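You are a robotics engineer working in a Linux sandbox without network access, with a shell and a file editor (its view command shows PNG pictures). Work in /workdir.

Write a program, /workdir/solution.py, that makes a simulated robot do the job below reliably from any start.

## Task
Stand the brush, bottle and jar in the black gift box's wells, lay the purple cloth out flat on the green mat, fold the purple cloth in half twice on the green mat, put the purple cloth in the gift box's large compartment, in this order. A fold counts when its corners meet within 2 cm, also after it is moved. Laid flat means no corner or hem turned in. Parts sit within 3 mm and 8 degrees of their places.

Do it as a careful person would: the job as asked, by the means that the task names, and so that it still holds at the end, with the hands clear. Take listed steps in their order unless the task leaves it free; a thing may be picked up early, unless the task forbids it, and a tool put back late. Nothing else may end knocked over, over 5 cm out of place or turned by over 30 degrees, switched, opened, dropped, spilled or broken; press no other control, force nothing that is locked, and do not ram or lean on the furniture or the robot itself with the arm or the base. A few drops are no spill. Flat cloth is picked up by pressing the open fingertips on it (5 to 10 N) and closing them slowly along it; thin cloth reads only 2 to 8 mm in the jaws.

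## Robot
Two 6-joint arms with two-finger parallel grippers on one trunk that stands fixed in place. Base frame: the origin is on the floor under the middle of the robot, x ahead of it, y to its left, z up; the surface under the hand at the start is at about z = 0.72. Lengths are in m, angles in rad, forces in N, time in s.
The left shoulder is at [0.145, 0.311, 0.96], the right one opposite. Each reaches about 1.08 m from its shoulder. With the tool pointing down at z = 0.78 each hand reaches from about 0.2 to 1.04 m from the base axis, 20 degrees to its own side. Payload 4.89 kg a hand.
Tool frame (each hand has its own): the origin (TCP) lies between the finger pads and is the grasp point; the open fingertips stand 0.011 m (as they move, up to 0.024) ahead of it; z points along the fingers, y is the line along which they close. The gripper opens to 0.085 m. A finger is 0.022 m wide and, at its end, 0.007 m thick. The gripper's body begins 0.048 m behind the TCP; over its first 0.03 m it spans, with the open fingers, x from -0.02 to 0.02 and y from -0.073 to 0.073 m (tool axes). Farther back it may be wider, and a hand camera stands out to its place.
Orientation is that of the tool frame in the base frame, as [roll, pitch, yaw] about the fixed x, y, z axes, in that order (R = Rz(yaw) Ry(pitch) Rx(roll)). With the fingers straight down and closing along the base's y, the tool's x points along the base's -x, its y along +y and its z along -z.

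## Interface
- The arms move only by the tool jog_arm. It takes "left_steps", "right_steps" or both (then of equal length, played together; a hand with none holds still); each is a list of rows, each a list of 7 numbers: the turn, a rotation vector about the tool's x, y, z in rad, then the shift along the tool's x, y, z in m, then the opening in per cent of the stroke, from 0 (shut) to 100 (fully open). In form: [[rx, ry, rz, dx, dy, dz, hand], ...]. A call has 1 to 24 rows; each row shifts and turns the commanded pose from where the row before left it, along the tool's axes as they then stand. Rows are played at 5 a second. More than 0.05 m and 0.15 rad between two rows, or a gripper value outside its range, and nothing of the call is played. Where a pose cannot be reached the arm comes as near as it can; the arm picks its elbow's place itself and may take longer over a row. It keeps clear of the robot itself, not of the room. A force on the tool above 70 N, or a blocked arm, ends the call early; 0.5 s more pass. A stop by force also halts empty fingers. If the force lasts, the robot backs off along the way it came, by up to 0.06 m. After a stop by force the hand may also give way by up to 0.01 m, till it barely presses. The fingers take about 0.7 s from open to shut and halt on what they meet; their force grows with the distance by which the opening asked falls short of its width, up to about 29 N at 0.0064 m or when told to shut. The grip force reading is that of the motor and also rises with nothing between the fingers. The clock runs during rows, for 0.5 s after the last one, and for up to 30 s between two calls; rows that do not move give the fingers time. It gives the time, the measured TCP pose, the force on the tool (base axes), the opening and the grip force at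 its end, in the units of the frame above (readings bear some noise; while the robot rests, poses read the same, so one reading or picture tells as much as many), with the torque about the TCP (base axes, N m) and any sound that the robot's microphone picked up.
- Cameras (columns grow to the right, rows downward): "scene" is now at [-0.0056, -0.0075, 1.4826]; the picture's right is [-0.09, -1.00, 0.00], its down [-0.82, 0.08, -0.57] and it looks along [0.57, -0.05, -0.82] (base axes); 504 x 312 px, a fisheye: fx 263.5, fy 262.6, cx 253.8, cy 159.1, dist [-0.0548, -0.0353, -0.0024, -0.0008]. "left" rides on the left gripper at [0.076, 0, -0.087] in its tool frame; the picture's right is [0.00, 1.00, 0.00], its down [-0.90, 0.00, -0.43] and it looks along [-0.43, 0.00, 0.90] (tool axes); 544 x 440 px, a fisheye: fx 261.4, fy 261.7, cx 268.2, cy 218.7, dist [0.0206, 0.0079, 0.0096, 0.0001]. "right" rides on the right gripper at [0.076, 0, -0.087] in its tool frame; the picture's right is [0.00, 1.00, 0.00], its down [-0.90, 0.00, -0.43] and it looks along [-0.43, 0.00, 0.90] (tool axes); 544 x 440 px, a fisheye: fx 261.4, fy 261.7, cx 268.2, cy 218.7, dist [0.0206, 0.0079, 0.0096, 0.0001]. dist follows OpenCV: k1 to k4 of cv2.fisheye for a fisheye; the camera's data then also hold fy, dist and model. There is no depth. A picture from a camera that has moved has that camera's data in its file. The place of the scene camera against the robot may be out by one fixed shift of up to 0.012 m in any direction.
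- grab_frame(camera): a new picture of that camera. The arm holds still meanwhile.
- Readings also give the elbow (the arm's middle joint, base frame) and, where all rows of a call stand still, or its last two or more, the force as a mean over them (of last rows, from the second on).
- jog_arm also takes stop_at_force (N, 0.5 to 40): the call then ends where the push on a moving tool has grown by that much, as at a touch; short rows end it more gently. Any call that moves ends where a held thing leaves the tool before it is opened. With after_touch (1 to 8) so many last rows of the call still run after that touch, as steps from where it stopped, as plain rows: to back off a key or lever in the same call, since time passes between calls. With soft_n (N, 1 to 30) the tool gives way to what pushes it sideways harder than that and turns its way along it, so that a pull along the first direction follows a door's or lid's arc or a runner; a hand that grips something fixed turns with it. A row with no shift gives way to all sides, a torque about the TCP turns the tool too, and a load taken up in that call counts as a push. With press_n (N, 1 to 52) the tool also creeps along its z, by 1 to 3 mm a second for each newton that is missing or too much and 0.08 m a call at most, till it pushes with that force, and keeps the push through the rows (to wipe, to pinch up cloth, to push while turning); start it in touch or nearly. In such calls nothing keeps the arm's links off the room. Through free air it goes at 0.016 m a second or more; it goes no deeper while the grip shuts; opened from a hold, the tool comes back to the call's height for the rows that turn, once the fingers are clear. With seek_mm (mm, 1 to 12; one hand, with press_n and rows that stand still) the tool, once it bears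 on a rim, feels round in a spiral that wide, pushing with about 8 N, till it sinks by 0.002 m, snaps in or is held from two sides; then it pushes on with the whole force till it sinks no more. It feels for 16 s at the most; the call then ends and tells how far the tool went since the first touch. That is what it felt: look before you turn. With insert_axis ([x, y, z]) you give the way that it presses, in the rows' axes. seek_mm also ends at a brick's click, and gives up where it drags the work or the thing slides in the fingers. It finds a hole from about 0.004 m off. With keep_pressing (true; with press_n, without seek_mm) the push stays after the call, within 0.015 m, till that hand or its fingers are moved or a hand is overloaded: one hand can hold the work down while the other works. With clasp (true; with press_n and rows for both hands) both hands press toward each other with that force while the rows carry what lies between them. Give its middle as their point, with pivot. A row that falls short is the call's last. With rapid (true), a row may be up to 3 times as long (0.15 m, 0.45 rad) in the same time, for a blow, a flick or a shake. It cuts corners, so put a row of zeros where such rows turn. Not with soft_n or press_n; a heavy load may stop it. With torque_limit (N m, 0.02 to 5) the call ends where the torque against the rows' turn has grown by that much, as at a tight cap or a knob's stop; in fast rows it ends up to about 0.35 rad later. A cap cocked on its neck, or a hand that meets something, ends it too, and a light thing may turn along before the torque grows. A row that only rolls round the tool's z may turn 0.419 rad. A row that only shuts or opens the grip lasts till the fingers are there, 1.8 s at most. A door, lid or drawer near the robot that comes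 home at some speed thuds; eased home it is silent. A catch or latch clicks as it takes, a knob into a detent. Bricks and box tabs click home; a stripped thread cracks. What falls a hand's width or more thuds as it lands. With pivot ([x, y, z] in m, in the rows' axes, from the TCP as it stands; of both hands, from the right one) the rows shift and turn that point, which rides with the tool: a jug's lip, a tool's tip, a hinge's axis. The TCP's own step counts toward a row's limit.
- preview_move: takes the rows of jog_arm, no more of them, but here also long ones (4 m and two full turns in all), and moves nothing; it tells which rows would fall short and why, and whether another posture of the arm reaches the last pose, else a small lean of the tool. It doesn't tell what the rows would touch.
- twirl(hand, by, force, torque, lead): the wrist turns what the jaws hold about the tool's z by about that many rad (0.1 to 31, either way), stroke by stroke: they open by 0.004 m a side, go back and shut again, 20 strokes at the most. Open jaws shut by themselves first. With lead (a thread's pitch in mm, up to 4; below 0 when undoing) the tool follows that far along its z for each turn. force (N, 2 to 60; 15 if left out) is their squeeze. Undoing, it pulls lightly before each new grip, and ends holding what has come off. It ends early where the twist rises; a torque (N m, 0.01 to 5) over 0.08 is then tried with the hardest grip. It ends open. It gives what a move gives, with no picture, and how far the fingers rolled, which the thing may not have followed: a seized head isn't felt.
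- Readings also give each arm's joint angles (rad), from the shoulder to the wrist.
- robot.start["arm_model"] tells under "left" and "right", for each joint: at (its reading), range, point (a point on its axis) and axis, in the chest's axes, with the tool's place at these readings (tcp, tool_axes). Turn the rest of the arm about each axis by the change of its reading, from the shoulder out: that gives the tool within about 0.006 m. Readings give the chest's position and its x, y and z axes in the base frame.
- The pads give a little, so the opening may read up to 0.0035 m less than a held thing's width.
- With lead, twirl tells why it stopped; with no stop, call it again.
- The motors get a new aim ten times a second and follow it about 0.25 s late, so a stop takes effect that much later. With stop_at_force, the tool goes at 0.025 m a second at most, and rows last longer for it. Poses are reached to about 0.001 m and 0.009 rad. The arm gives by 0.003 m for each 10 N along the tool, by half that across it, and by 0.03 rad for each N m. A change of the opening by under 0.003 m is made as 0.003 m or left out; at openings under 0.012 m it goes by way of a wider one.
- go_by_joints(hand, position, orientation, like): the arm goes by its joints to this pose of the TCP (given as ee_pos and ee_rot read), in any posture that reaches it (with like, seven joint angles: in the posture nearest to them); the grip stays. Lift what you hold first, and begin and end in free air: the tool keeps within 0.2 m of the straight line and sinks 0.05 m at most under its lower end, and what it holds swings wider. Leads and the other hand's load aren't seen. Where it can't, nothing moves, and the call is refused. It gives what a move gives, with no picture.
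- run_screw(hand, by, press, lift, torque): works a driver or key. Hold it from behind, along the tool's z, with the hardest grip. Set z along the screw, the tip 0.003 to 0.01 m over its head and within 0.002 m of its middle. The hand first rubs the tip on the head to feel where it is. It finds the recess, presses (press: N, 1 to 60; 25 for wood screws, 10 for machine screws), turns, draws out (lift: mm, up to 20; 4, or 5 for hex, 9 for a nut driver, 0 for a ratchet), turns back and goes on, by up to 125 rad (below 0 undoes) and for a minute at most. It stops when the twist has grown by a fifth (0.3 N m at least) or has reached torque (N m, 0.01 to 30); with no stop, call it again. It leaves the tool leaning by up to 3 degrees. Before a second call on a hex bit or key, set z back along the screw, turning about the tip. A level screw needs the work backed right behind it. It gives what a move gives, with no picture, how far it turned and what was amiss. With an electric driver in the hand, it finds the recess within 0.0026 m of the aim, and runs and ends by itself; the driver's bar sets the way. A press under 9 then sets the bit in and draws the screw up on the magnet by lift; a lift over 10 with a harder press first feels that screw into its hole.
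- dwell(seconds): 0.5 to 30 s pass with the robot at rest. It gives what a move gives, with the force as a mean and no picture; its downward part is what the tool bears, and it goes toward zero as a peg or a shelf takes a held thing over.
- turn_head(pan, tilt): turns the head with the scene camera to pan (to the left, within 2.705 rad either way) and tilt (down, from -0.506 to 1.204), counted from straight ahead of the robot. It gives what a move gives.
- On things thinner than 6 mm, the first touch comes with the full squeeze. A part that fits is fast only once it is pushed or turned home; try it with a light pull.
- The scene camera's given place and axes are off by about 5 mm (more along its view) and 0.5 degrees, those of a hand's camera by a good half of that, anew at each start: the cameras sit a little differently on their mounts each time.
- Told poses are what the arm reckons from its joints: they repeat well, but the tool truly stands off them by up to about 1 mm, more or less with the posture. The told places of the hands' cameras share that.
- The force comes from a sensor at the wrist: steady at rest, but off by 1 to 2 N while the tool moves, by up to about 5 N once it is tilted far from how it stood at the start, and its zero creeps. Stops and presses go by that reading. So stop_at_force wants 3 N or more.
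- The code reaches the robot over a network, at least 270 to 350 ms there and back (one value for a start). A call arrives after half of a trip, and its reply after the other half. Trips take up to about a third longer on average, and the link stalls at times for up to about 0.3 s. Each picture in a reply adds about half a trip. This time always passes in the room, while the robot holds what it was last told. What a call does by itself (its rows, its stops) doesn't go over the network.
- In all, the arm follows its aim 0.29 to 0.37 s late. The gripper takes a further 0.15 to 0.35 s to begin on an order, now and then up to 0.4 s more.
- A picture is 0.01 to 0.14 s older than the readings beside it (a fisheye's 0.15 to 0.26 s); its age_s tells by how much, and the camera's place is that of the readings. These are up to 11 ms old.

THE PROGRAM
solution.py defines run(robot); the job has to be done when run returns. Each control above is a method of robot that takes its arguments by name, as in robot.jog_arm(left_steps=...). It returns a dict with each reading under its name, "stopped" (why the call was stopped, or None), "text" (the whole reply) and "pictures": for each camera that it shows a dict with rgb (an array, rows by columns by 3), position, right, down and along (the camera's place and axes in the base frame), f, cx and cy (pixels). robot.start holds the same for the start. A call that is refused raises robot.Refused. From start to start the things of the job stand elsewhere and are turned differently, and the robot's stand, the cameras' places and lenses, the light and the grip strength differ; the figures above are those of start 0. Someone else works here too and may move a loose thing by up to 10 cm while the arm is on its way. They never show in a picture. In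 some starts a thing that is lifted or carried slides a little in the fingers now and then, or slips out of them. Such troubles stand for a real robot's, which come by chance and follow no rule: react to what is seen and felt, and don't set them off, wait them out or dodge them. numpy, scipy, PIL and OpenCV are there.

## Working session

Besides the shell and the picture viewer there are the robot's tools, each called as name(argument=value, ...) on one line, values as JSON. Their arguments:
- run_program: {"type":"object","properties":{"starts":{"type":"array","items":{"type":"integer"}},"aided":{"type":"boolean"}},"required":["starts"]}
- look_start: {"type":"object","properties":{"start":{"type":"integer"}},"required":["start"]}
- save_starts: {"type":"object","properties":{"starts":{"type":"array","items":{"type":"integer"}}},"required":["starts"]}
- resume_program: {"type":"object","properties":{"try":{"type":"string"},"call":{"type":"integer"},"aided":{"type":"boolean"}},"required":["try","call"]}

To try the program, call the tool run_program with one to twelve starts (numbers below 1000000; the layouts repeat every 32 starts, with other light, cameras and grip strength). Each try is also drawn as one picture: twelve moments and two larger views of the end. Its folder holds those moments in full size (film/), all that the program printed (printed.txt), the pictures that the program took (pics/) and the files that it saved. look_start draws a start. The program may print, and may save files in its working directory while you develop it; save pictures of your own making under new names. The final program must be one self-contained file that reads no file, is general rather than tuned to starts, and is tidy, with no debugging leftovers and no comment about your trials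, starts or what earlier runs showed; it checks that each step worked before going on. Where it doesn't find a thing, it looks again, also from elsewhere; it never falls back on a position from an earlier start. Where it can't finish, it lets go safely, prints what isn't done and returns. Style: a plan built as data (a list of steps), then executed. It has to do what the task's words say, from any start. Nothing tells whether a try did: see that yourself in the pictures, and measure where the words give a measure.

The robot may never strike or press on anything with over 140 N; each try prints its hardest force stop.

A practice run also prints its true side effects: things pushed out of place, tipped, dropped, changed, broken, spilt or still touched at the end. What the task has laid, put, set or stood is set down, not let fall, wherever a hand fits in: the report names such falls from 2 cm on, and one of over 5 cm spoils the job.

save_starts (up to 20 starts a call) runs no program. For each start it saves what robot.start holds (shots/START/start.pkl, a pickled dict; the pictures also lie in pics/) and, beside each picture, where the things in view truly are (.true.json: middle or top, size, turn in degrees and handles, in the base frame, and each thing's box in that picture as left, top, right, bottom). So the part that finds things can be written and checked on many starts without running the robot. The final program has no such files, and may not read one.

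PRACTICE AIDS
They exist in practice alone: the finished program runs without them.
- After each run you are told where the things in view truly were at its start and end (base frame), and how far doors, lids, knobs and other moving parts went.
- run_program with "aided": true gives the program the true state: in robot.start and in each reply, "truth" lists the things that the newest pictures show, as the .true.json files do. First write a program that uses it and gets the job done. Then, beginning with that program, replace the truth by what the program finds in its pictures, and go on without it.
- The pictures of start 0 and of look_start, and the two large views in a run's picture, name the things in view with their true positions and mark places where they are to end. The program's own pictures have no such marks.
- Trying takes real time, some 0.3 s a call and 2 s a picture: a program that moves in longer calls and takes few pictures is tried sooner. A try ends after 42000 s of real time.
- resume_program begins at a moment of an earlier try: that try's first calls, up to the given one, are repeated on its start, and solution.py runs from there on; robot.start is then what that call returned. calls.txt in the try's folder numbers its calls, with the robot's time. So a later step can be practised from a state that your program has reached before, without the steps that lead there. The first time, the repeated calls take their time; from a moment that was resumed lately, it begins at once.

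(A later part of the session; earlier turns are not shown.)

View /workdir/v/a.png

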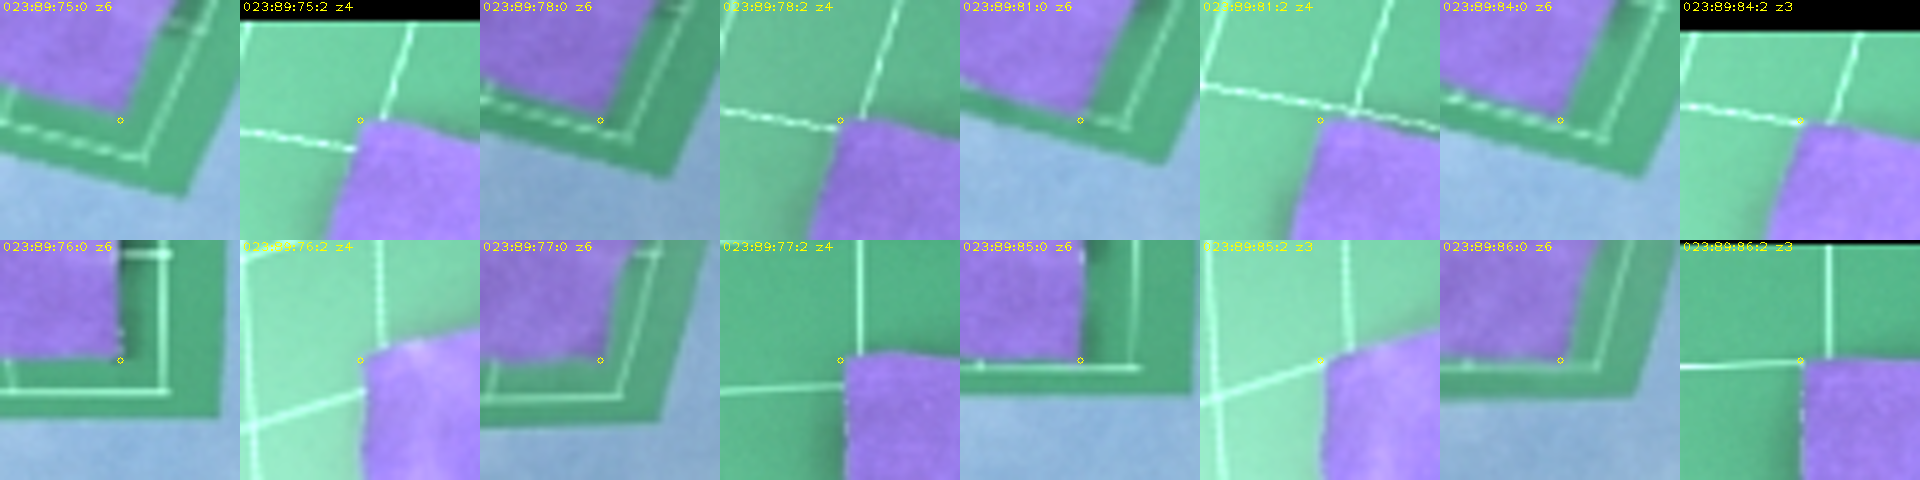

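```bash
cd /workdir; ls; wc -l dev/*.py
```

```text
__pycache__
dev
dev018
dev019
dev020
dev021
dev022
dev023
pics
runs
shots
solution.py
start0
t
v
    12 dev/aid.py
   239 dev/arms.py
   141 dev/base.py
   289 dev/cloth.py
   201 dev/core.py
   106 dev/dbg.py
    30 dev/e1.py
    34 dev/e10.py
    43 dev/e11.py
    47 dev/e12.py
    16 dev/e13.py
    47 dev/e14.py
    61 dev/e15.py
    24 dev/e16.py
    33 dev/e17.py
    25 dev/e18.py
    23 dev/e2.py
    51 dev/e3.py
   123 dev/e4.py
   118 dev/e5.py
   275 dev/e6.py
    37 dev/e7.py
    16 dev/e8.py
    23 dev/e9.py
   247 dev/fold.py
    19 dev/grid.py
    16 dev/mont.py
    33 dev/off.py
   207 dev/old13_cloth.py
    99 dev/old13_fold.py
   180 dev/old13_pinch.py
   308 dev/old_cloth.py
   257 dev/old_core.py
   154 dev/old_pinch.py
    78 dev/old_sheet.py
   270 dev/parts.py
   279 dev/pinch.py
    58 dev/plan.py
   232 dev/room.py
   125 dev/sheet.py
  1743 dev/sol_013.py
   285 dev/things.py
  6604 total
```

```bash
cd /workdir; cat dev/cloth.py
```

```text
# ---------------------------------------------------------------- laying the cloth out flat

class Spreader:
    """Works the cloth from a heap to lying flat on the mat.

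    The corner that trails when the cloth is drawn over the table comes to lie free; taken with the next
    corner along its hem, it lets the cloth hang open.
    """

    def __init__(self, hands):
        self.hands, self.room, self.arms = hands, hands.room, hands.arms
        self.drawn = None        # the way the cloth was last drawn over the table

    def mat_spot(self):
        """Where on the mat the cloth's middle is to lie: clear of the box, and handy for both arms."""
        room, obstacles, lane = self.room, self.room.obstacles(), np.array([np.sign(self.room.middle) * 0.07, 0.0])

        def cost(offset):
            centre = room.spot(*offset)
            lean = max(length(self.hands.leaning(hand, centre + 0.125 * (room.out + side * room.left), 0.006)[4:])
                       for hand, side in zip(HANDS, (1, -1)))
            cramp = max(self.arms.cramp(hand, pose(centre + 0.125 * (side * room.left - room.out), TABLE + 0.03)) for hand, side in zip(HANDS, (1, -1)))
            margins = np.append(MAT / 2 - np.abs(offset) - SIDE / 2, free_from(obstacles, room.spot(*offset + lane), room.out, np.abs(lane) + SIDE / 2) - 0.015)
            return 1.5 * lean ** 2 + 3 * max(cramp, 0) + 12 * np.maximum(0.03 - margins, 0).sum() + length(centre - room.HANDY * room.out)
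        return room.spot(*min(itertools.product(np.linspace(-0.05, 0.05, 9), np.linspace(-0.05, 0.05, 11)), key=cost))

    def work_spot(self):
        """The middle of a free stretch of table, handy for both arms."""
        room, obstacles = self.room, self.room.obstacles()

        def cost(offset):
            centre = room.spot(*offset)
            nearest = centre[0] - 0.165 * abs(room.out[0]) - 0.15 * abs(room.left[0])
            strain = max(self.arms.stretch(hand, pose(centre + 0.15 * room.out, TABLE + 0.03)) for hand in HANDS)
            cramp = max(self.arms.cramp(hand, pose(centre - 0.16 * room.out, TABLE + 0.03)) for hand in HANDS)
            return 2.5 * max(cramp + 0.03, 0) + 30 * max(0.035 - free_from(obstacles, centre, room.out, (0.19, 0.22)), 0) + 15 * max(0.33 - nearest, 0) \
                + 3 * max(strain + 0.02, 0) + length(centre - (0.5, 0.0))
        outs = np.sign(room.middle) * np.linspace(0.0, 0.36, 25)
        return room.spot(*min(itertools.product(outs, np.linspace(-0.2, 0.2, 21)), key=cost))

    def turn_abreast(self, left, right):
        """The turn that brings hands at these two places side by side."""
        return wrap(bearing(self.room.left) - bearing(left[:2] - right[:2]))

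    def beside(self, xy, span, turn=0.0):
        return {hand: xy + side * span / 2 * heading(bearing(self.room.left) + turn) for hand, side in zip(HANDS, (1, -1))}

    def abreast(self, xy, span, height, turns):
        """Both hands side by side over xy."""
        return self.hands.legs(self.beside(xy, span), turns, self.room.out, [(0.0, height)])[0]

    def stretch(self, xy, height):
        """Lift the cloth with both hands and draw it just taut; returns the hands' distance and how they are turned."""
        arms, hands = self.arms, self.hands
        left, right = map(hands.fingertips, HANDS)
        turn, span, legs = self.turn_abreast(left, right), max(length(left - right) - 0.005, 0.11), []
        for share in np.linspace(0, 1, 2 + int(abs(turn) / 0.6)):
            turns = {hand: np.append(arms.pose(hand)[3] + share * turn, arms.pose(hand)[4:] * (1 - share ** 2)) for hand in HANDS}
            ends = self.beside((left + right)[:2] / 2, span, (share - 1) * turn)
            legs += hands.legs(ends, turns, self.room.out, [(0.0, 0.1 + 0.05 * share)])
        hands.carry(legs + [self.abreast(xy, span, height, turns)])
        free = OTHER[self.room.box_hand]
        hands.carry([{free: self.abreast(xy, min(span + 0.3, 0.86 - span), height, turns)[free]}], step=0.006, stop_at_force=3.5)
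        taut = length(hands.fingertips("left") - hands.fingertips("right"))
        DBG.log("     span", round(span, 3), round(taut, 3)); DBG.held("taut", arms, HANDS, self.room.out)  # dbg
        return taut, turns

    def set_down(self, finish, span, turns, lead, run):
        """Draw the stretched cloth out up to `finish`, and smooth out the corners that were held."""
        hands, ends = self.hands, self.beside(finish, span)
        inwards = {hand: -unit(lead + side * self.room.left) for hand, side in zip(HANDS, (1, -1))}
        back = {hand: ends[hand] + 0.012 * inwards[hand] for hand in HANDS}
        hands.draw_out(hands.legs(ends, turns, lead, trailing(0.25, run) + [(0.025, 0.045), (0.0, 0.032)])
                       + hands.legs(back, turns, lead, [(0.0, 0.01)], opening=0.06))
        hands.unpinch(inwards, 0.06, 0.6)
        self.drawn = lead

    def spread(self, lead):
        """Stretch the cloth between both hands, shake it and draw it out on the free table."""
        hands, middle = self.hands, self.work_spot()
        hands.seen_at = middle + 0.03 * lead
        span, turns = self.stretch(middle, 0.38)
        hands.carry([self.abreast(middle, span - 0.01, 0.38, turns)])
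        hands.shake(HANDS)
        self.set_down(middle + 0.15 * lead, span - 0.008, turns, lead, 0.05)

    def lay_on_mat(self, lead):
        """Stretch the cloth by the corners of a hem and draw it out on the mat, that hem ahead."""
        self.hands.seen_at = self.mat_spot()
        finish = self.hands.seen_at + lead * (SIDE / 2 - 0.04)
        span, turns = self.stretch(finish - lead * 0.33, 0.33)
        self.set_down(finish, span - 0.006, turns, lead, 0.12)

    def iron(self, outline, worst):
        """Stroke a corner outward; with the other corner of the near or far hem, if that can be done."""
        hands = self.hands
        partner = max(((worst + 1) % 4, worst - 1), key=lambda i: abs((outline.corners[i] - outline.corners[worst]) @ self.room.left))
        strokes = [pinch_at(outline.corners[i], -outline.outward[i], -0.001, 0.07)._replace(tip=-0.025) for i in (worst, partner)]
        for count in (2, 1):
            share = hands.easiest(strokes[:count])
            cost, poses = hands.best_poses(share)
            if poses and (cost < 1.8 or count == 1):
                DBG.log("     iron", count, worst, round(cost, 2))  # dbg
                hands.approach({hand: shifted(q, share[hand].inward * 0.029, 0.006) for hand, q in poses.items()}, dict.fromkeys(poses, 0.012))
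                hands.unpinch({hand: stroke.inward for hand, stroke in share.items()}, 0.07, 0.5)
                return

    def crimp(self, outline, corner):
        """Pinch up a corner that curls upward and smooth it out again, which bends it down."""
        hands, pinch = self.hands, pinch_at(outline.points_out[corner], -outline.outward[corner], 0.013, 0.044)
        DBG.log("     crimp", corner)  # dbg
        self.take_any(HANDS[::1 if outline.outward[corner] @ self.room.left > 0 else -1], [pinch])
        hands.unpinch(dict.fromkeys(hands.holding(), pinch.inward), 0.06, 0.6)

    def touch_up(self, outline):
        """Crimp the corners that curl upward and iron those that are drawn in; returns the outline then."""
        hands, done = self.hands, []
        while outline.flaw() < 0.03 and len(done) < 5:
            needs = [(need, remedy, corner) for remedy, amounts in ((self.crimp, hands.corner_heights(outline) / 0.01), (self.iron, outline.faults / 0.006))
                     for corner, need in enumerate(amounts)]
            for need, remedy, corner in sorted(needs, key=lambda each: -each[0]):
                job = (remedy, *np.sign([outline.outward[corner] @ way for way in (self.room.out, self.room.left)]))
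                if need > 1 + done.count(job) and done.count(job) < 2:
                    break
            else:
                break
            done.append(job)
            remedy(outline, corner)
            outline = hands.find()
            DBG.state("rough", self.room, outline, 0.18)  # dbg
        return outline

    def slide(self, outline):
        """Press on the open cloth near both sides, and draw it to its place on the mat; False if that cannot be done."""
        room, hands, arms, goal = self.room, self.hands, self.arms, self.mat_spot()
        (right, left), (near, far) = outline.halving(room.left), outline.halving(room.out)
        ahead, turn = 0.38 * unit(goal - outline.middle) @ room.out, self.turn_abreast(left, right)
        starts = {hand: outline.middle + 0.8 * (side - outline.middle) + ahead * (far - near) for hand, side in zip(HANDS, (left, right))}
        ends = {hand: goal + turned(UP * turn)[:2, :2] @ (start - outline.middle) * 1.01 for hand, start in starts.items()}
        yaws = {hand: arms.azimuth(hand, (starts[hand] + ends[hand]) / 2) for hand in HANDS}
        first, last = ({hand: hands.reaching(hand, places[hand], 0.001, (yaws[hand] + by, 0, 0)) for hand in HANDS}
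                       for places, by in ((starts, 0.0), (ends, turn)))
        free = min(free_from(room.obstacles(), xy, room.out, (SIDE / 2, SIDE / 2)) for xy in np.linspace(outline.middle, goal, 5)[1:-1])
        if abs(turn) > 0.4 or free < 0.005 or max(hands.awkward(first), hands.awkward(last)) > 1.5:
            return False
        DBG.log("     slide", goal - outline.middle, round(turn, 2), hands.awkward(first), hands.awkward(last))  # dbg
        hands.approach(first, dict.fromkeys(HANDS, 0.012), outline)
        hands.touch_down(HANDS, 3)
        hands.seen_at = goal
        arms.play({hand: [(arms.pose(hand), 0.012)] * 3 for hand in HANDS}, press_n=4)
        arms.move({hand: [shifted(last[hand], z=arms.place(hand)[2] - first[hand][2])] for hand in HANDS}, step=0.015, press_n=4)
        arms.move({hand: [shifted(arms.pose(hand), z=0.05)] for hand in HANDS})
        return True

    def trail(self, hand):
        """Let the cloth hang from one hand and draw it out on the free table, away from the box."""
        room, arms, hands, middle = self.room, self.arms, self.hands, self.work_spot()
        middle += room.to_box * max(0.0, -0.12 - (middle - room.mat) @ room.to_box)
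        yaw, hands.seen_at = arms.pose(hand)[3], middle - 0.05 * room.to_box

        def at(ahead, height):
            return {hand: hands.reaching(hand, middle - room.to_box * ahead, height, (yaw, 0, 0))}
        room.bring({}, staying=[hand])
        hands.carry([{hand: arms.raised(hand, TABLE + 0.4)}, at(-0.05, 0.47)])
        hands.shake([hand])
        last = [at(0.13, 0.09), at(0.16, 0.016)] if hand == room.box_hand else [at(0.19, 0.04), at(0.26, 0.016)]
        hands.carry([at(-0.19, 0.39), at(-0.06, 0.28)] + last)

    def take_any(self, hands, pinches):
        """Make the first of the pinches that one of these hands can get at."""
        shares = [{hand: pinch} for hand in hands for pinch in pinches]
        self.hands.pinch(next((share for share in shares if self.hands.best_poses(share)[1]), shares[0]))

    def edge_pinch(self, outline, tip, toward):
        """A pinch along the very edge beside a tip, which takes only the outermost of several layers."""
        edge, way = outline.beside(tip.place, toward, 0.037)
        inward = max(leftward(way), -leftward(way), key=lambda side: outline.depth([edge + 0.01 * side])[0])
        return Pinch(edge + 0.004 * inward, way, 0.04, 0.0, 0.2)

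    def take_up(self, outline, by_edge):
        """Take a heap with one hand, at a tip or by the edge beside one."""
        room = self.room
        tips = sorted(outline.tips(), key=lambda tip: 0.05 * abs(tip.angle - 1.4) - length(tip.place - outline.centre)
                      + room.dice.uniform(0, 0.03) * by_edge)
        DBG.state("heap", room, outline, marks=[tips[0].place])  # dbg
        self.take_any([OTHER[room.box_hand], room.box_hand],
                      [self.edge_pinch(outline, tip, outline.centre + room.dice.normal(size=2)) if by_edge
                       else pinch_at(tip.place, tip.inward, 0.013, 0.048) for tip in tips])

    def open_out(self, hand):
        """Trail the cloth from the hand that holds it, take its far end with the other, and spread it."""
        hands = self.hands
        self.trail(hand)
        if hand == self.room.box_hand:
            return
        grip = hands.fingertips(hand)[:2]
        outline = hands.watch(OTHER[hand], grip + 0.3 * self.room.to_box, 0.28)
        if outline is None:
            raise Trouble("the purple cloth does not trail from the hand")
        tips = sorted(outline.tips(2.6), key=lambda tip: -length(tip.place - grip))
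        pinches = [pinch_at(tip.place, tip.inward, 0.013, 0.048) for tip in tips]
        if length(tips[0].place - grip) > SIDE + 0.005:
            pinches[:0] = [self.edge_pinch(outline, tip, grip) for tip in outline.shoulders(grip)]
        DBG.state("kite", self.room, outline, marks=[pinches[0].place]); DBG.log("     kite length", round(length(tips[0].place - grip), 3))  # dbg
        self.take_any([OTHER[hand]], pinches)
        self.spread(self.room.out)

    def best_hem(self, outline, idle):
        """The pinches at the ends of the likeliest hem, their turn, the way to lead and the doubt; or None.

        The longer no headway has been made, the more the choice is left to chance.
        """
        room, best = self.room, (3.7, None)
        for doubt, ends in sorted(outline.hems(), key=lambda each: each[0])[:5]:
            behind = [0.0 if self.drawn is None else (outline.centre - end.place) @ self.drawn for end in ends]
            cost = doubt + 1.0 - (8 * max(behind) if self.drawn is not None and outline.share < 0.93 else 4 * outline.share - 2)
            cost += room.dice.uniform(-0.3, 0.3) * idle
            pinches = [pinch_at(end.place, end.inward, 0.013, 0.044) for end in ends]
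            if outline.share < 0.58 and max(behind) > 0.05:
                apex = np.argmax(behind)
                pinches[apex] = self.edge_pinch(outline, ends[apex], ends[1 - apex].place)
                cost -= 8 * (abs(unit(ends[0].place - ends[1].place) @ self.drawn) - 0.7).clip(-0.1, 0.1)
            for lead, (left, right) in ((room.out, pinches[::-1]), (-room.out, pinches)):
                turn, held = self.turn_abreast(left.place, right.place), dict(left=left, right=right)
                if abs(turn) < 1.9 and cost < best[0]:
                    total = cost + 0.3 * (self.hands.best_poses(held, turn)[0] + abs(turn) + (not self.ends_on_mat(lead)))
                    if total < best[0]:
                        best = (total, (held, turn, lead, doubt))
        DBG.log("     best hem", round(best[0], 2), "idle", idle, best[1] and (round(best[1][1], 2), best[1][2], round(best[1][3], 2)))  # dbg
        return best[1]

    def ends_on_mat(self, lead):
        """Whether there is table enough before the mat to draw the cloth onto it that way."""
        return self.room.middle * (lead @ self.room.out) < 0

    def put_down(self):
        """Lower whatever the hands still hold of the cloth to the table, and let go."""
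        arms, hands = self.arms, self.hands
        for _ in range(3):
            with contextlib.suppress(Trouble):
                high = [hand for hand in hands.holding() if arms.place(hand)[2] > TABLE + 0.07]
                if high:
                    arms.move({hand: [hands.reaching(hand, hands.fingertips(hand)[:2], 0.03, (arms.pose(hand)[3], 0, 0))] for hand in high})
                shut = [hand for hand in HANDS if arms.grip[hand] == 0]
                if shut:
                    hands.let_go(shut)
                return

    def lay_flat(self, attempt):
        arms, hands = self.arms, self.hands
        self.drawn, widest, idle, takes, slides, stubborn, leeway = None, 0.0, 0, 0, 0, 0, 0.01 + 0.01 * attempt
        for _ in range(36):
            if DBG.now() > V["cap"]: raise SystemExit  # dbg
            try:
                if len(hands.holding()) == 1 and arms.place(hands.holding()[0])[2] > TABLE + 0.12:
                    arms.set_grips({OTHER[hands.holding()[0]]: STROKE})
                    self.open_out(hands.holding()[0])
                self.put_down()
                outline = hands.find()
                if outline.share > 0.93 and outline.flaw() < 0.027:
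                    DBG.state("rough", self.room, outline, 0.18)  # dbg
                    if self.room.within_mat(outline.points) > 0.002:
                        outline = self.touch_up(outline)
                        if outline.flaw() < leeway and self.room.within_mat(outline.points) > 0.002:
                            return
                        stubborn, leeway = stubborn + 1, min(leeway + 0.003, 0.022)
                    elif slides < 2 and self.slide(outline):
                        slides += 1
                        continue
                idle = 0 if outline.share > min(widest + 0.04, 0.93) else idle + 1
                widest, slides = max(widest, outline.share), 0
                hem = self.best_hem(outline, idle) if idle < 1 + (outline.share > 0.56) + 3 * (outline.share > 0.7) and outline.share > 0.3 else None
                if hem is None or stubborn == 2:
                    self.take_up(outline, by_edge=takes % 2 == 1)
                    widest, takes, stubborn = 0.0, takes + 1, 0
                    self.open_out(hands.holding()[0])
                    continue
                pinches, turn, lead, doubt = hem
                DBG.state("hem", self.room, outline, marks=[each.place for each in pinches.values()])  # dbg
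                hands.pinch(pinches, turn=turn)
                self.drawn = None
                (self.lay_on_mat if doubt < 1.0 and outline.share > 0.55 and self.ends_on_mat(lead) else self.spread)(lead)
            except Trouble as trouble:
                DBG.log("TROUBLE", trouble)  # dbg
                if isinstance(trouble, Stuck):
                    self.put_down()
                    self.room.park()
        raise Trouble("the purple cloth does not come flat")
```

```bash
cd /workdir; cat dev/pinch.py
```

```text
# ---------------------------------------------------------------- hands on the cloth

# The fingers are set down round `place`, `opening` apart along `inward`, and meet `shift` further that way.
# They may be turned off that line by up to `swing`, and are tipped to point inward by `tip`.
Pinch = namedtuple("Pinch", "place inward opening shift swing tip", defaults=[0.0, 0.0, 0.0])

# The fingers bear on the cloth with `press` while they close by `gather`; then they rise by `ease`, and shut.
Nip = namedtuple("Nip", "press gather ease", defaults=[STROKE, 0.0])


def pinch_at(edge, inward, margin, opening, swing=0.7):
    """A pinch whose outer finger starts `margin` inside the cloth's edge, while the inner one stands still."""
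    return Pinch(edge + (margin + opening / 2) * inward, inward, opening, opening / 2, swing)


def tipped(turn, lead, tip):
    """A hand's yaw and lean with its fingers tipped to point back from the way `lead`, which lowers the finger ahead."""
    axes = turned(at_height(leftward(lead), 0) * tip) @ frame_of(pose((0, 0), 0, turn[0], turn[1:])).axes
    q = pose_of(Frame((0, 0, 0), axes))
    return np.append(turn[0] + wrap(q[3] - turn[0]), q[4:])


def trailing(hang, run):
    """A path of (way still to go, height) that sweeps the hem of hanging cloth along for `run`, and lays it out."""
    return [(hang + run + 0.02, hang + 0.03), (hang + run, hang - 0.008),
            (0.9 * hang + 0.25 * run, 0.9 * hang - 0.008), (0.45 * hang, 0.42 * hang)]


class Pincher:
    """Looks at the cloth, pinches it up, carries it and lets it go."""

    def __init__(self, room):
        self.room, self.arms = room, room.arms
        self.seen_at = None

    def holds(self, hand):
        return self.arms.grip[hand] == 0 and self.arms.opening(hand) > 0.0012

    def holding(self):
        return [hand for hand in HANDS if self.holds(hand)]

    def fingertips(self, hand):
        return self.arms.frame(hand)(UP * fingertip(self.arms.opening(hand)))

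    def watch(self, hand, xy, height=0.33, turns=(0.0,), z=TABLE + 0.002):
        """The cloth's outline as one hand's camera shows it from above xy, or None."""
        room, arms, views = self.room, self.arms, []
        for turn in sorted(turns, reverse=bool(arms.pose(hand)[3] > arms.azimuth(hand, xy))):
            yaw = arms.azimuth(hand, xy) + turn
            over = pose(xy + heading(yaw) * (0.066 - 0.12 * height), TABLE + height, yaw)
            room.bring({hand: over}, STROKE, staying=self.holding())
            views.append(arms.look(hand))
        return cloth_outline(views, xy, z=z)

    def find(self, height=0.33, **how):
        """The whole outline of the cloth, which lies free; looked for ever further afield."""
        room, xy = self.room, self.seen_at
        elsewhere = [room.spot(room.middle + out, along) for along in (-0.3, 0.05, 0.4) for out in (0.1, -0.12)]
        if xy is None:
            outline = cloth_outline(room.head_views(), room.mat, 0.8, 0.004)
            xy = elsewhere.pop(0) if outline is None else outline.centre
        for _ in range(10):
            outline = self.watch(room.handiest(xy), xy, height, **how)
            if outline is not None and not outline.cut_off:
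                self.seen_at = outline.centre
                return outline
            if outline is not None:
                xy, height = outline.centre, min(height + 0.05, 0.45)
            elif elsewhere:
                xy, height = elsewhere.pop(0), 0.38
        self.seen_at = None
        raise Trouble("the purple cloth is not in sight")

    def corner_heights(self, outline):
        """How high the corners of the open cloth stand, told by how far they shift between views from either side."""
        room, hand, reaches = self.room, self.room.handiest(outline.middle), []
        for side in (1, -1):
            room.bring({hand: pose(outline.middle + 0.032 * room.out + side * 0.14 * room.left, TABLE + 0.28, bearing(room.out))}, STROKE)
            seen = cloth_outline([self.arms.look(hand)], outline.middle) or outline
            reaches.append((seen.points @ outline.outward.T).max(0))
        heights = 0.002 + 1.85 * (reaches[1] - reaches[0]) * np.sign(outline.outward @ room.left)
        DBG.heights(outline, heights)  # dbg
        return heights

    def tips_at(self, xy, height, turn, opening):
        """The pose with this yaw and lean that has the fingertips over xy, the lowest of them `height` above the table."""
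        axes = frame_of(pose(xy, 0, turn[0], turn[1:])).axes
        rise = np.abs(axes[2, :2]) @ (0.011, opening / 2 + 0.007)
        return np.append(at_height(xy, TABLE + height + rise) - axes[:, 2] * fingertip(opening), turn)

    def leaning(self, hand, xy, height, turn=(0.0, 0.0, 0.0), opening=0.0, line=None):
        """The same, leaning further where the arm needs it: along `line` if a little will do, else outward."""
        outward, steps = unit(xy - self.arms.shoulder[hand][:2]), np.arange(0, 0.9 + 2 * min(height, 0.15), 0.02)[:, None]
        leans = steps * outward if line is None else np.vstack([steps[:40] * line * np.sign(line @ outward), steps * outward])
        for lean in leans:
            q = self.tips_at(xy, height, turn + np.append(0, lean), opening)
            if self.arms.stretch(hand, q) <= 0:
                break
        return q

    def reaching(self, hand, xy, height, turn, opening=0.0, line=None):
        """The same, and higher where the gripper would meet something."""
        obstacles = self.room.obstacles()
        for extra in np.arange(0, 0.1, 0.004):
            q = self.leaning(hand, xy, height + extra, turn, opening, line)
            if self.arms.clear_of(hand, q, opening, obstacles) > -0.003:
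                break
        return q

    def awkward(self, poses, across=np.eye(2)):
        """How ill it suits the arms to have the hands at these poses; only their lean `across` counts."""
        arms, obstacles = self.arms, self.room.obstacles()
        reached = {hand: arms.within_reach(hand, q) for hand, q in poses.items()}
        cost = 20 * max(0.045 - arms.apart(reached), 0) if len(poses) > 1 else 0.0
        for hand, q in reached.items():
            tool = frame_of(q)
            free = arms.clear_of(hand, shifted(q, z=0.02 * abs(tool.axes[2, 1])), 0.04, obstacles)
            nearest = min(q[0], tool(-UP * arms.WRIST_BACK)[0] + 0.03)
            cost += 2 * length(q[4:] @ across) ** 2 + 40 * length(q[:2] - poses[hand][:2]) + 5 * max(arms.twist(hand, poses[hand]) - 2.6, 0) \
                + 8 * max(arms.cramp(hand, q) + 0.02, 0) + 8 * max(0.3 - nearest, 0) + 80 * max(0.01 - free, 0)
        return cost

    def pinch_poses(self, hand, pinch, turn, least):
        """The ways to set both fingertips down for a pinch that is to be turned later, each with its cost."""
        arms, obstacles, xy = self.arms, self.room.obstacles(), pinch.place
        swings = [swing for swing in (0.0, -0.2, 0.2, -0.4, 0.4, -0.7, 0.7) if abs(swing) <= pinch.swing]
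        for swing, side in itertools.product(swings, (-1, 1)):
            yaw = arms.unwound(hand, pose(xy, TABLE, bearing(pinch.inward) + swing + side * np.pi / 2))[3]
            way = heading(yaw) * np.sign(heading(yaw) @ (xy - arms.shoulder[hand][:2]))
            way *= -1 if arms.cramp(hand, pose(xy, TABLE + 0.02)) > 0 else 1
            for lean in way * (way @ least + np.arange(0, 0.9, 0.04)[:, None]):
                q = self.tips_at(xy, self.room.floor(xy), tipped(np.append(yaw, lean), -pinch.inward, pinch.tip), pinch.opening)
                if arms.stretch(hand, shifted(q, z=0.015)) <= -0.004 and arms.cramp(hand, q) <= 0:
                    free = arms.clear_of(hand, q, pinch.opening, obstacles)
                    twist = max(arms.twist(hand, q), arms.twist(hand, shifted(q, yaw=turn)))
                    if free > 0.004 and twist < arms.ROLL - 0.1:
                        yield 2 * abs(swing) + length(lean) + 0.15 * twist + 50 * max(0.01 - free, 0), q
                    break

    def gap_after(self, pinches, poses):
        """The room between the arms once these pinches are made, and lifted a little."""
        arms, holders = self.arms, {hand: self.arms.pose(hand) for hand in self.holding()}
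        if len({**holders, **poses}) < 2:
            return np.inf
        return min(arms.apart({**holders, **{hand: arms.within_reach(hand, shifted(q, pinches[hand].shift * pinches[hand].inward, z))
                                             for hand, q in poses.items()}}) for z in (0.0, 0.12))

    def best_poses(self, pinches, turn=0.0):
        """How awkward the pinches are at the least, and the poses for them; None if they cannot be made.

        Hands that come close lean their wrists apart.
        """
        middle, best = np.mean([pinch.place for pinch in pinches.values()], 0), (np.inf, None)
        for lean in (0.0, 0.15, 0.3)[:2 * len(pinches) - 1]:
            choices = itertools.product(*(self.pinch_poses(hand, pinch, turn, lean * unit(middle - pinch.place)) for hand, pinch in pinches.items()))
            for cost, poses in sorted(((sum(costs), dict(zip(pinches, poses))) for costs, poses in (zip(*each) for each in choices)),
                                      key=lambda each: each[0])[:40]:
                if cost < best[0]:
                    gap = self.gap_after(pinches, poses)
                    cost += 20 * max(0.03 - gap, 0)
                    if gap > -0.005 and cost < best[0]:
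                        best = (cost, poses)
            if best[0] < 0.9 and self.gap_after(pinches, best[1]) > 0.03:
                break
        return best

    def easiest(self, pinches):
        """The pinches shared out among the hands in the least awkward way."""
        shares = [dict(zip(hands, pinches)) for hands in (HANDS, HANDS[::-1])]
        return min(shares, key=lambda share: self.best_poses(share)[0])

    def still_there(self, hand, outline, xy):
        """Whether the hand's camera shows the cloth round xy where the outline has it."""
        view, chart = self.arms.look(hand), Chart(xy, 0.07, 0.005, TABLE + 0.003)
        depth = outline.depth(chart.points[..., :2].reshape(-1, 2)).reshape(chart.size, -1)
        telling = view.shows(chart.points) & (np.abs(depth) > 0.007)
        wrong = ((view.sample(purpleness(view), chart.points) > 0) != (depth > 0))[telling]
        wrong.sum() > 3 and DBG.log("     still there", wrong.sum(), telling.sum())  # dbg
        return wrong.sum() <= 0.05 * telling.sum() + 3

    def approach(self, poses, openings, outline=None):
        """Bring the fingertips to just above their places; given an outline, see that the cloth has not been moved."""
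        arms, obstacles = self.arms, self.room.obstacles()
        heights = {hand: next((z for z in (0.07, 0.1) if arms.clear_of(hand, shifted(q, z=z), STROKE, obstacles) > 0.008), 0.13) for hand, q in poses.items()}
        self.room.bring({hand: shifted(q, z=heights[hand]) for hand, q in poses.items()}, STROKE, staying=self.holding())
        if outline and not all(self.still_there(hand, outline, q[:2]) for hand, q in poses.items()):
            raise Trouble("the purple cloth has been moved")
        arms.set_grips(openings, 1)
        arms.move({hand: [shifted(q, z=0.035), shifted(q, z=0.016)] for hand, q in poses.items()}, rest=2)

    def touch_down(self, hands, force=4):
        """Lower the hands till one of them bears."""
        self.arms.move({hand: [shifted(self.arms.pose(hand), z=-0.035)] for hand in hands}, step=0.008, stop_at_force=force)

    def stroking(self, hand, inward, gaps, shift):
        """Rows that set the fingers to these gaps along the table, and move the hand inward by `shift` of each change."""
        q, line = self.arms.pose(hand), self.arms.frame(hand).axes[:, 1]
        level = line[:2] * np.sign(line[:2] @ inward)
        return [(shifted(q, level * shift * (gaps[0] - gap), fingertip(gap) - fingertip(gaps[0]) - abs(line[2]) * (gaps[0] - gap) / 2), gap) for gap in gaps]

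    def close_fingers(self, pinches, by, rise=0.0, **options):
        """Close the fingers along the cloth till they are nearer `by` so much than they were set down, or shut."""
        spans = {hand: (min(self.arms.opening(hand), pinch.opening), max(pinch.opening - by, 0.0)) for hand, pinch in pinches.items()}
        count = max(int(np.ceil(np.ptp(span) / 0.0055)) for span in spans.values())
        shares = np.concatenate([np.zeros(2 if rise else 4), np.linspace(0, 1, count + 1), np.ones(3)])
        rows = {hand: self.stroking(hand, pinch.inward, np.interp(shares, (0, 1), spans[hand]), pinch.shift / pinch.opening)
                for hand, pinch in pinches.items()}
        return self.arms.play({hand: [(shifted(q, z=rise), gap) for q, gap in rows[hand]] for hand in rows}, **options)

    def nip(self, pinches, how):
        """Press the open fingertips on the cloth, close them along it and lift; returns the hands that missed."""
        arms = self.arms
        self.touch_down(pinches)
        if how.gather and self.close_fingers(pinches, how.gather, press_n=how.press):
            self.close_fingers(pinches, how.gather, press_n=how.press)
        DBG.log("     press", tuple(how), [(hand, arms.readings[hand + "_force"], arms.readings[hand + "_moment"], round(float(self.fingertips(hand)[2] - TABLE), 4), arms.opening(hand)) for hand in pinches])  # dbg
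        if how.ease:
            self.close_fingers(pinches, STROKE, how.ease)
            DBG.log("     shut", [(hand, arms.readings[hand + "_force"], round(float(self.fingertips(hand)[2] - TABLE), 4), arms.opening(hand)) for hand in pinches])  # dbg
        with contextlib.suppress(Slip):
            arms.move({hand: [shifted(arms.pose(hand), z=0.015)] for hand in pinches}, step=0.008, rest=1)
        DBG.log("     nip", [(hand, arms.pose(hand)[3:].round(2).tolist(), arms.opening(hand), arms.squeeze(hand)) for hand in pinches])  # dbg
        return [hand for hand in pinches if not self.holds(hand)]

    def pinch(self, pinches, outline=None, turn=0.0, how=Nip(7)):
        """Take hold of the cloth. With an outline, that is done exactly there; else a hand that misses has a wider try."""
        arms, poses = self.arms, self.best_poses(pinches, turn)[1]
        if poses is None:
            raise Trouble("there is no room to pinch the purple cloth")
        self.approach(poses, {hand: pinches[hand].opening for hand in poses}, outline)
        missed = self.nip(pinches, how)
        if missed and outline is None:
            wider = {hand: pinches[hand]._replace(opening=pinches[hand].opening + 0.012, shift=pinches[hand].shift * 1.25) for hand in missed}
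            arms.set_grips({hand: wider[hand].opening for hand in missed})
            arms.move({hand: [shifted(poses[hand], pinch.shift / 4 * pinch.inward, 0.016)] for hand, pinch in wider.items()}, rest=1)
            missed = self.nip(wider, Nip(how.press + 2))
        elif missed and how.gather:
            self.unpinch({hand: pinch.inward for hand, pinch in pinches.items()}, 0.055, 0.0)
        if missed:
            raise Trouble("the fingers missed the purple cloth")

    def carry(self, legs, **options):
        """Take the hands through legs of {hand: pose}, and see that they still hold the cloth."""
        self.arms.move({hand: [leg[hand] for leg in legs] for hand in legs[0]}, **options)
        if not all(self.holds(hand) for hand in legs[0]):
            raise Slip("the purple cloth slipped from the fingers")

    def legs(self, ends, turns, lead, path, **how):
        """The poses along a path of (way still to go, height, tip) to `ends`, with each hand's yaw and lean as in `turns`."""
        return [{hand: self.reaching(hand, end - lead * back, height, tipped(turns[hand], lead, sum(tip)), **how)
                 for hand, end in ends.items()} for back, height, *tip in path]

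    def draw_out(self, legs):
        self.carry(legs[:1], rest=2)
        self.carry(legs[1:], step=0.025)

    def shake(self, hands):
        arms, swing = self.arms, 0.09 * self.room.out
        arms.play({hand: [(arms.within_reach(hand, shifted(arms.pose(hand), -swing * k)), 0.0) for k in (1, 0, 1, 0, 0)]
                   for hand in hands}, rapid=True)

    def let_go(self, hands, opening=0.045, ahead=(0.0, 0.0), rise=0.0):
        arms = self.arms
        arms.play({hand: [(arms.within_reach(hand, shifted(arms.pose(hand), np.multiply(ahead, share), rise * share)), opening)
                          for share in (0.0, 0.0, 0.25, 0.5, 0.75, 1.0)] for hand in hands})
        arms.move({hand: [arms.pose(hand) - np.append(0.05 * arms.frame(hand).axes[:, 2], np.zeros(3))] for hand in hands}, step=0.02)

    def unpinch(self, inwards, opening, shift, press=4):
        """Press the fingertips down and open them, the hand moving outward by `shift` of that, which smooths a ridge."""
        arms = self.arms
        self.touch_down(inwards, 3)
        gaps = np.concatenate([[0.0], np.linspace(0.012, opening, 7), [opening]])
        rows = {hand: self.stroking(hand, inward, gaps, shift) for hand, inward in inwards.items()}
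        arms.play({hand: [(rows[hand][0][0], arms.grip[hand])] * 2 + rows[hand][1:] for hand in rows}, press_n=press)
        DBG.log("     unpinch", [(hand, np.round(arms.readings[hand + "_force"], 1), round(self.fingertips(hand)[2] - TABLE, 4)) for hand in inwards])  # dbg
        with contextlib.suppress(Slip):
            arms.move({hand: [shifted(arms.pose(hand), z=0.015)] for hand in inwards})
        arms.move({hand: [shifted(arms.pose(hand), z=0.035)] for hand in inwards})
```

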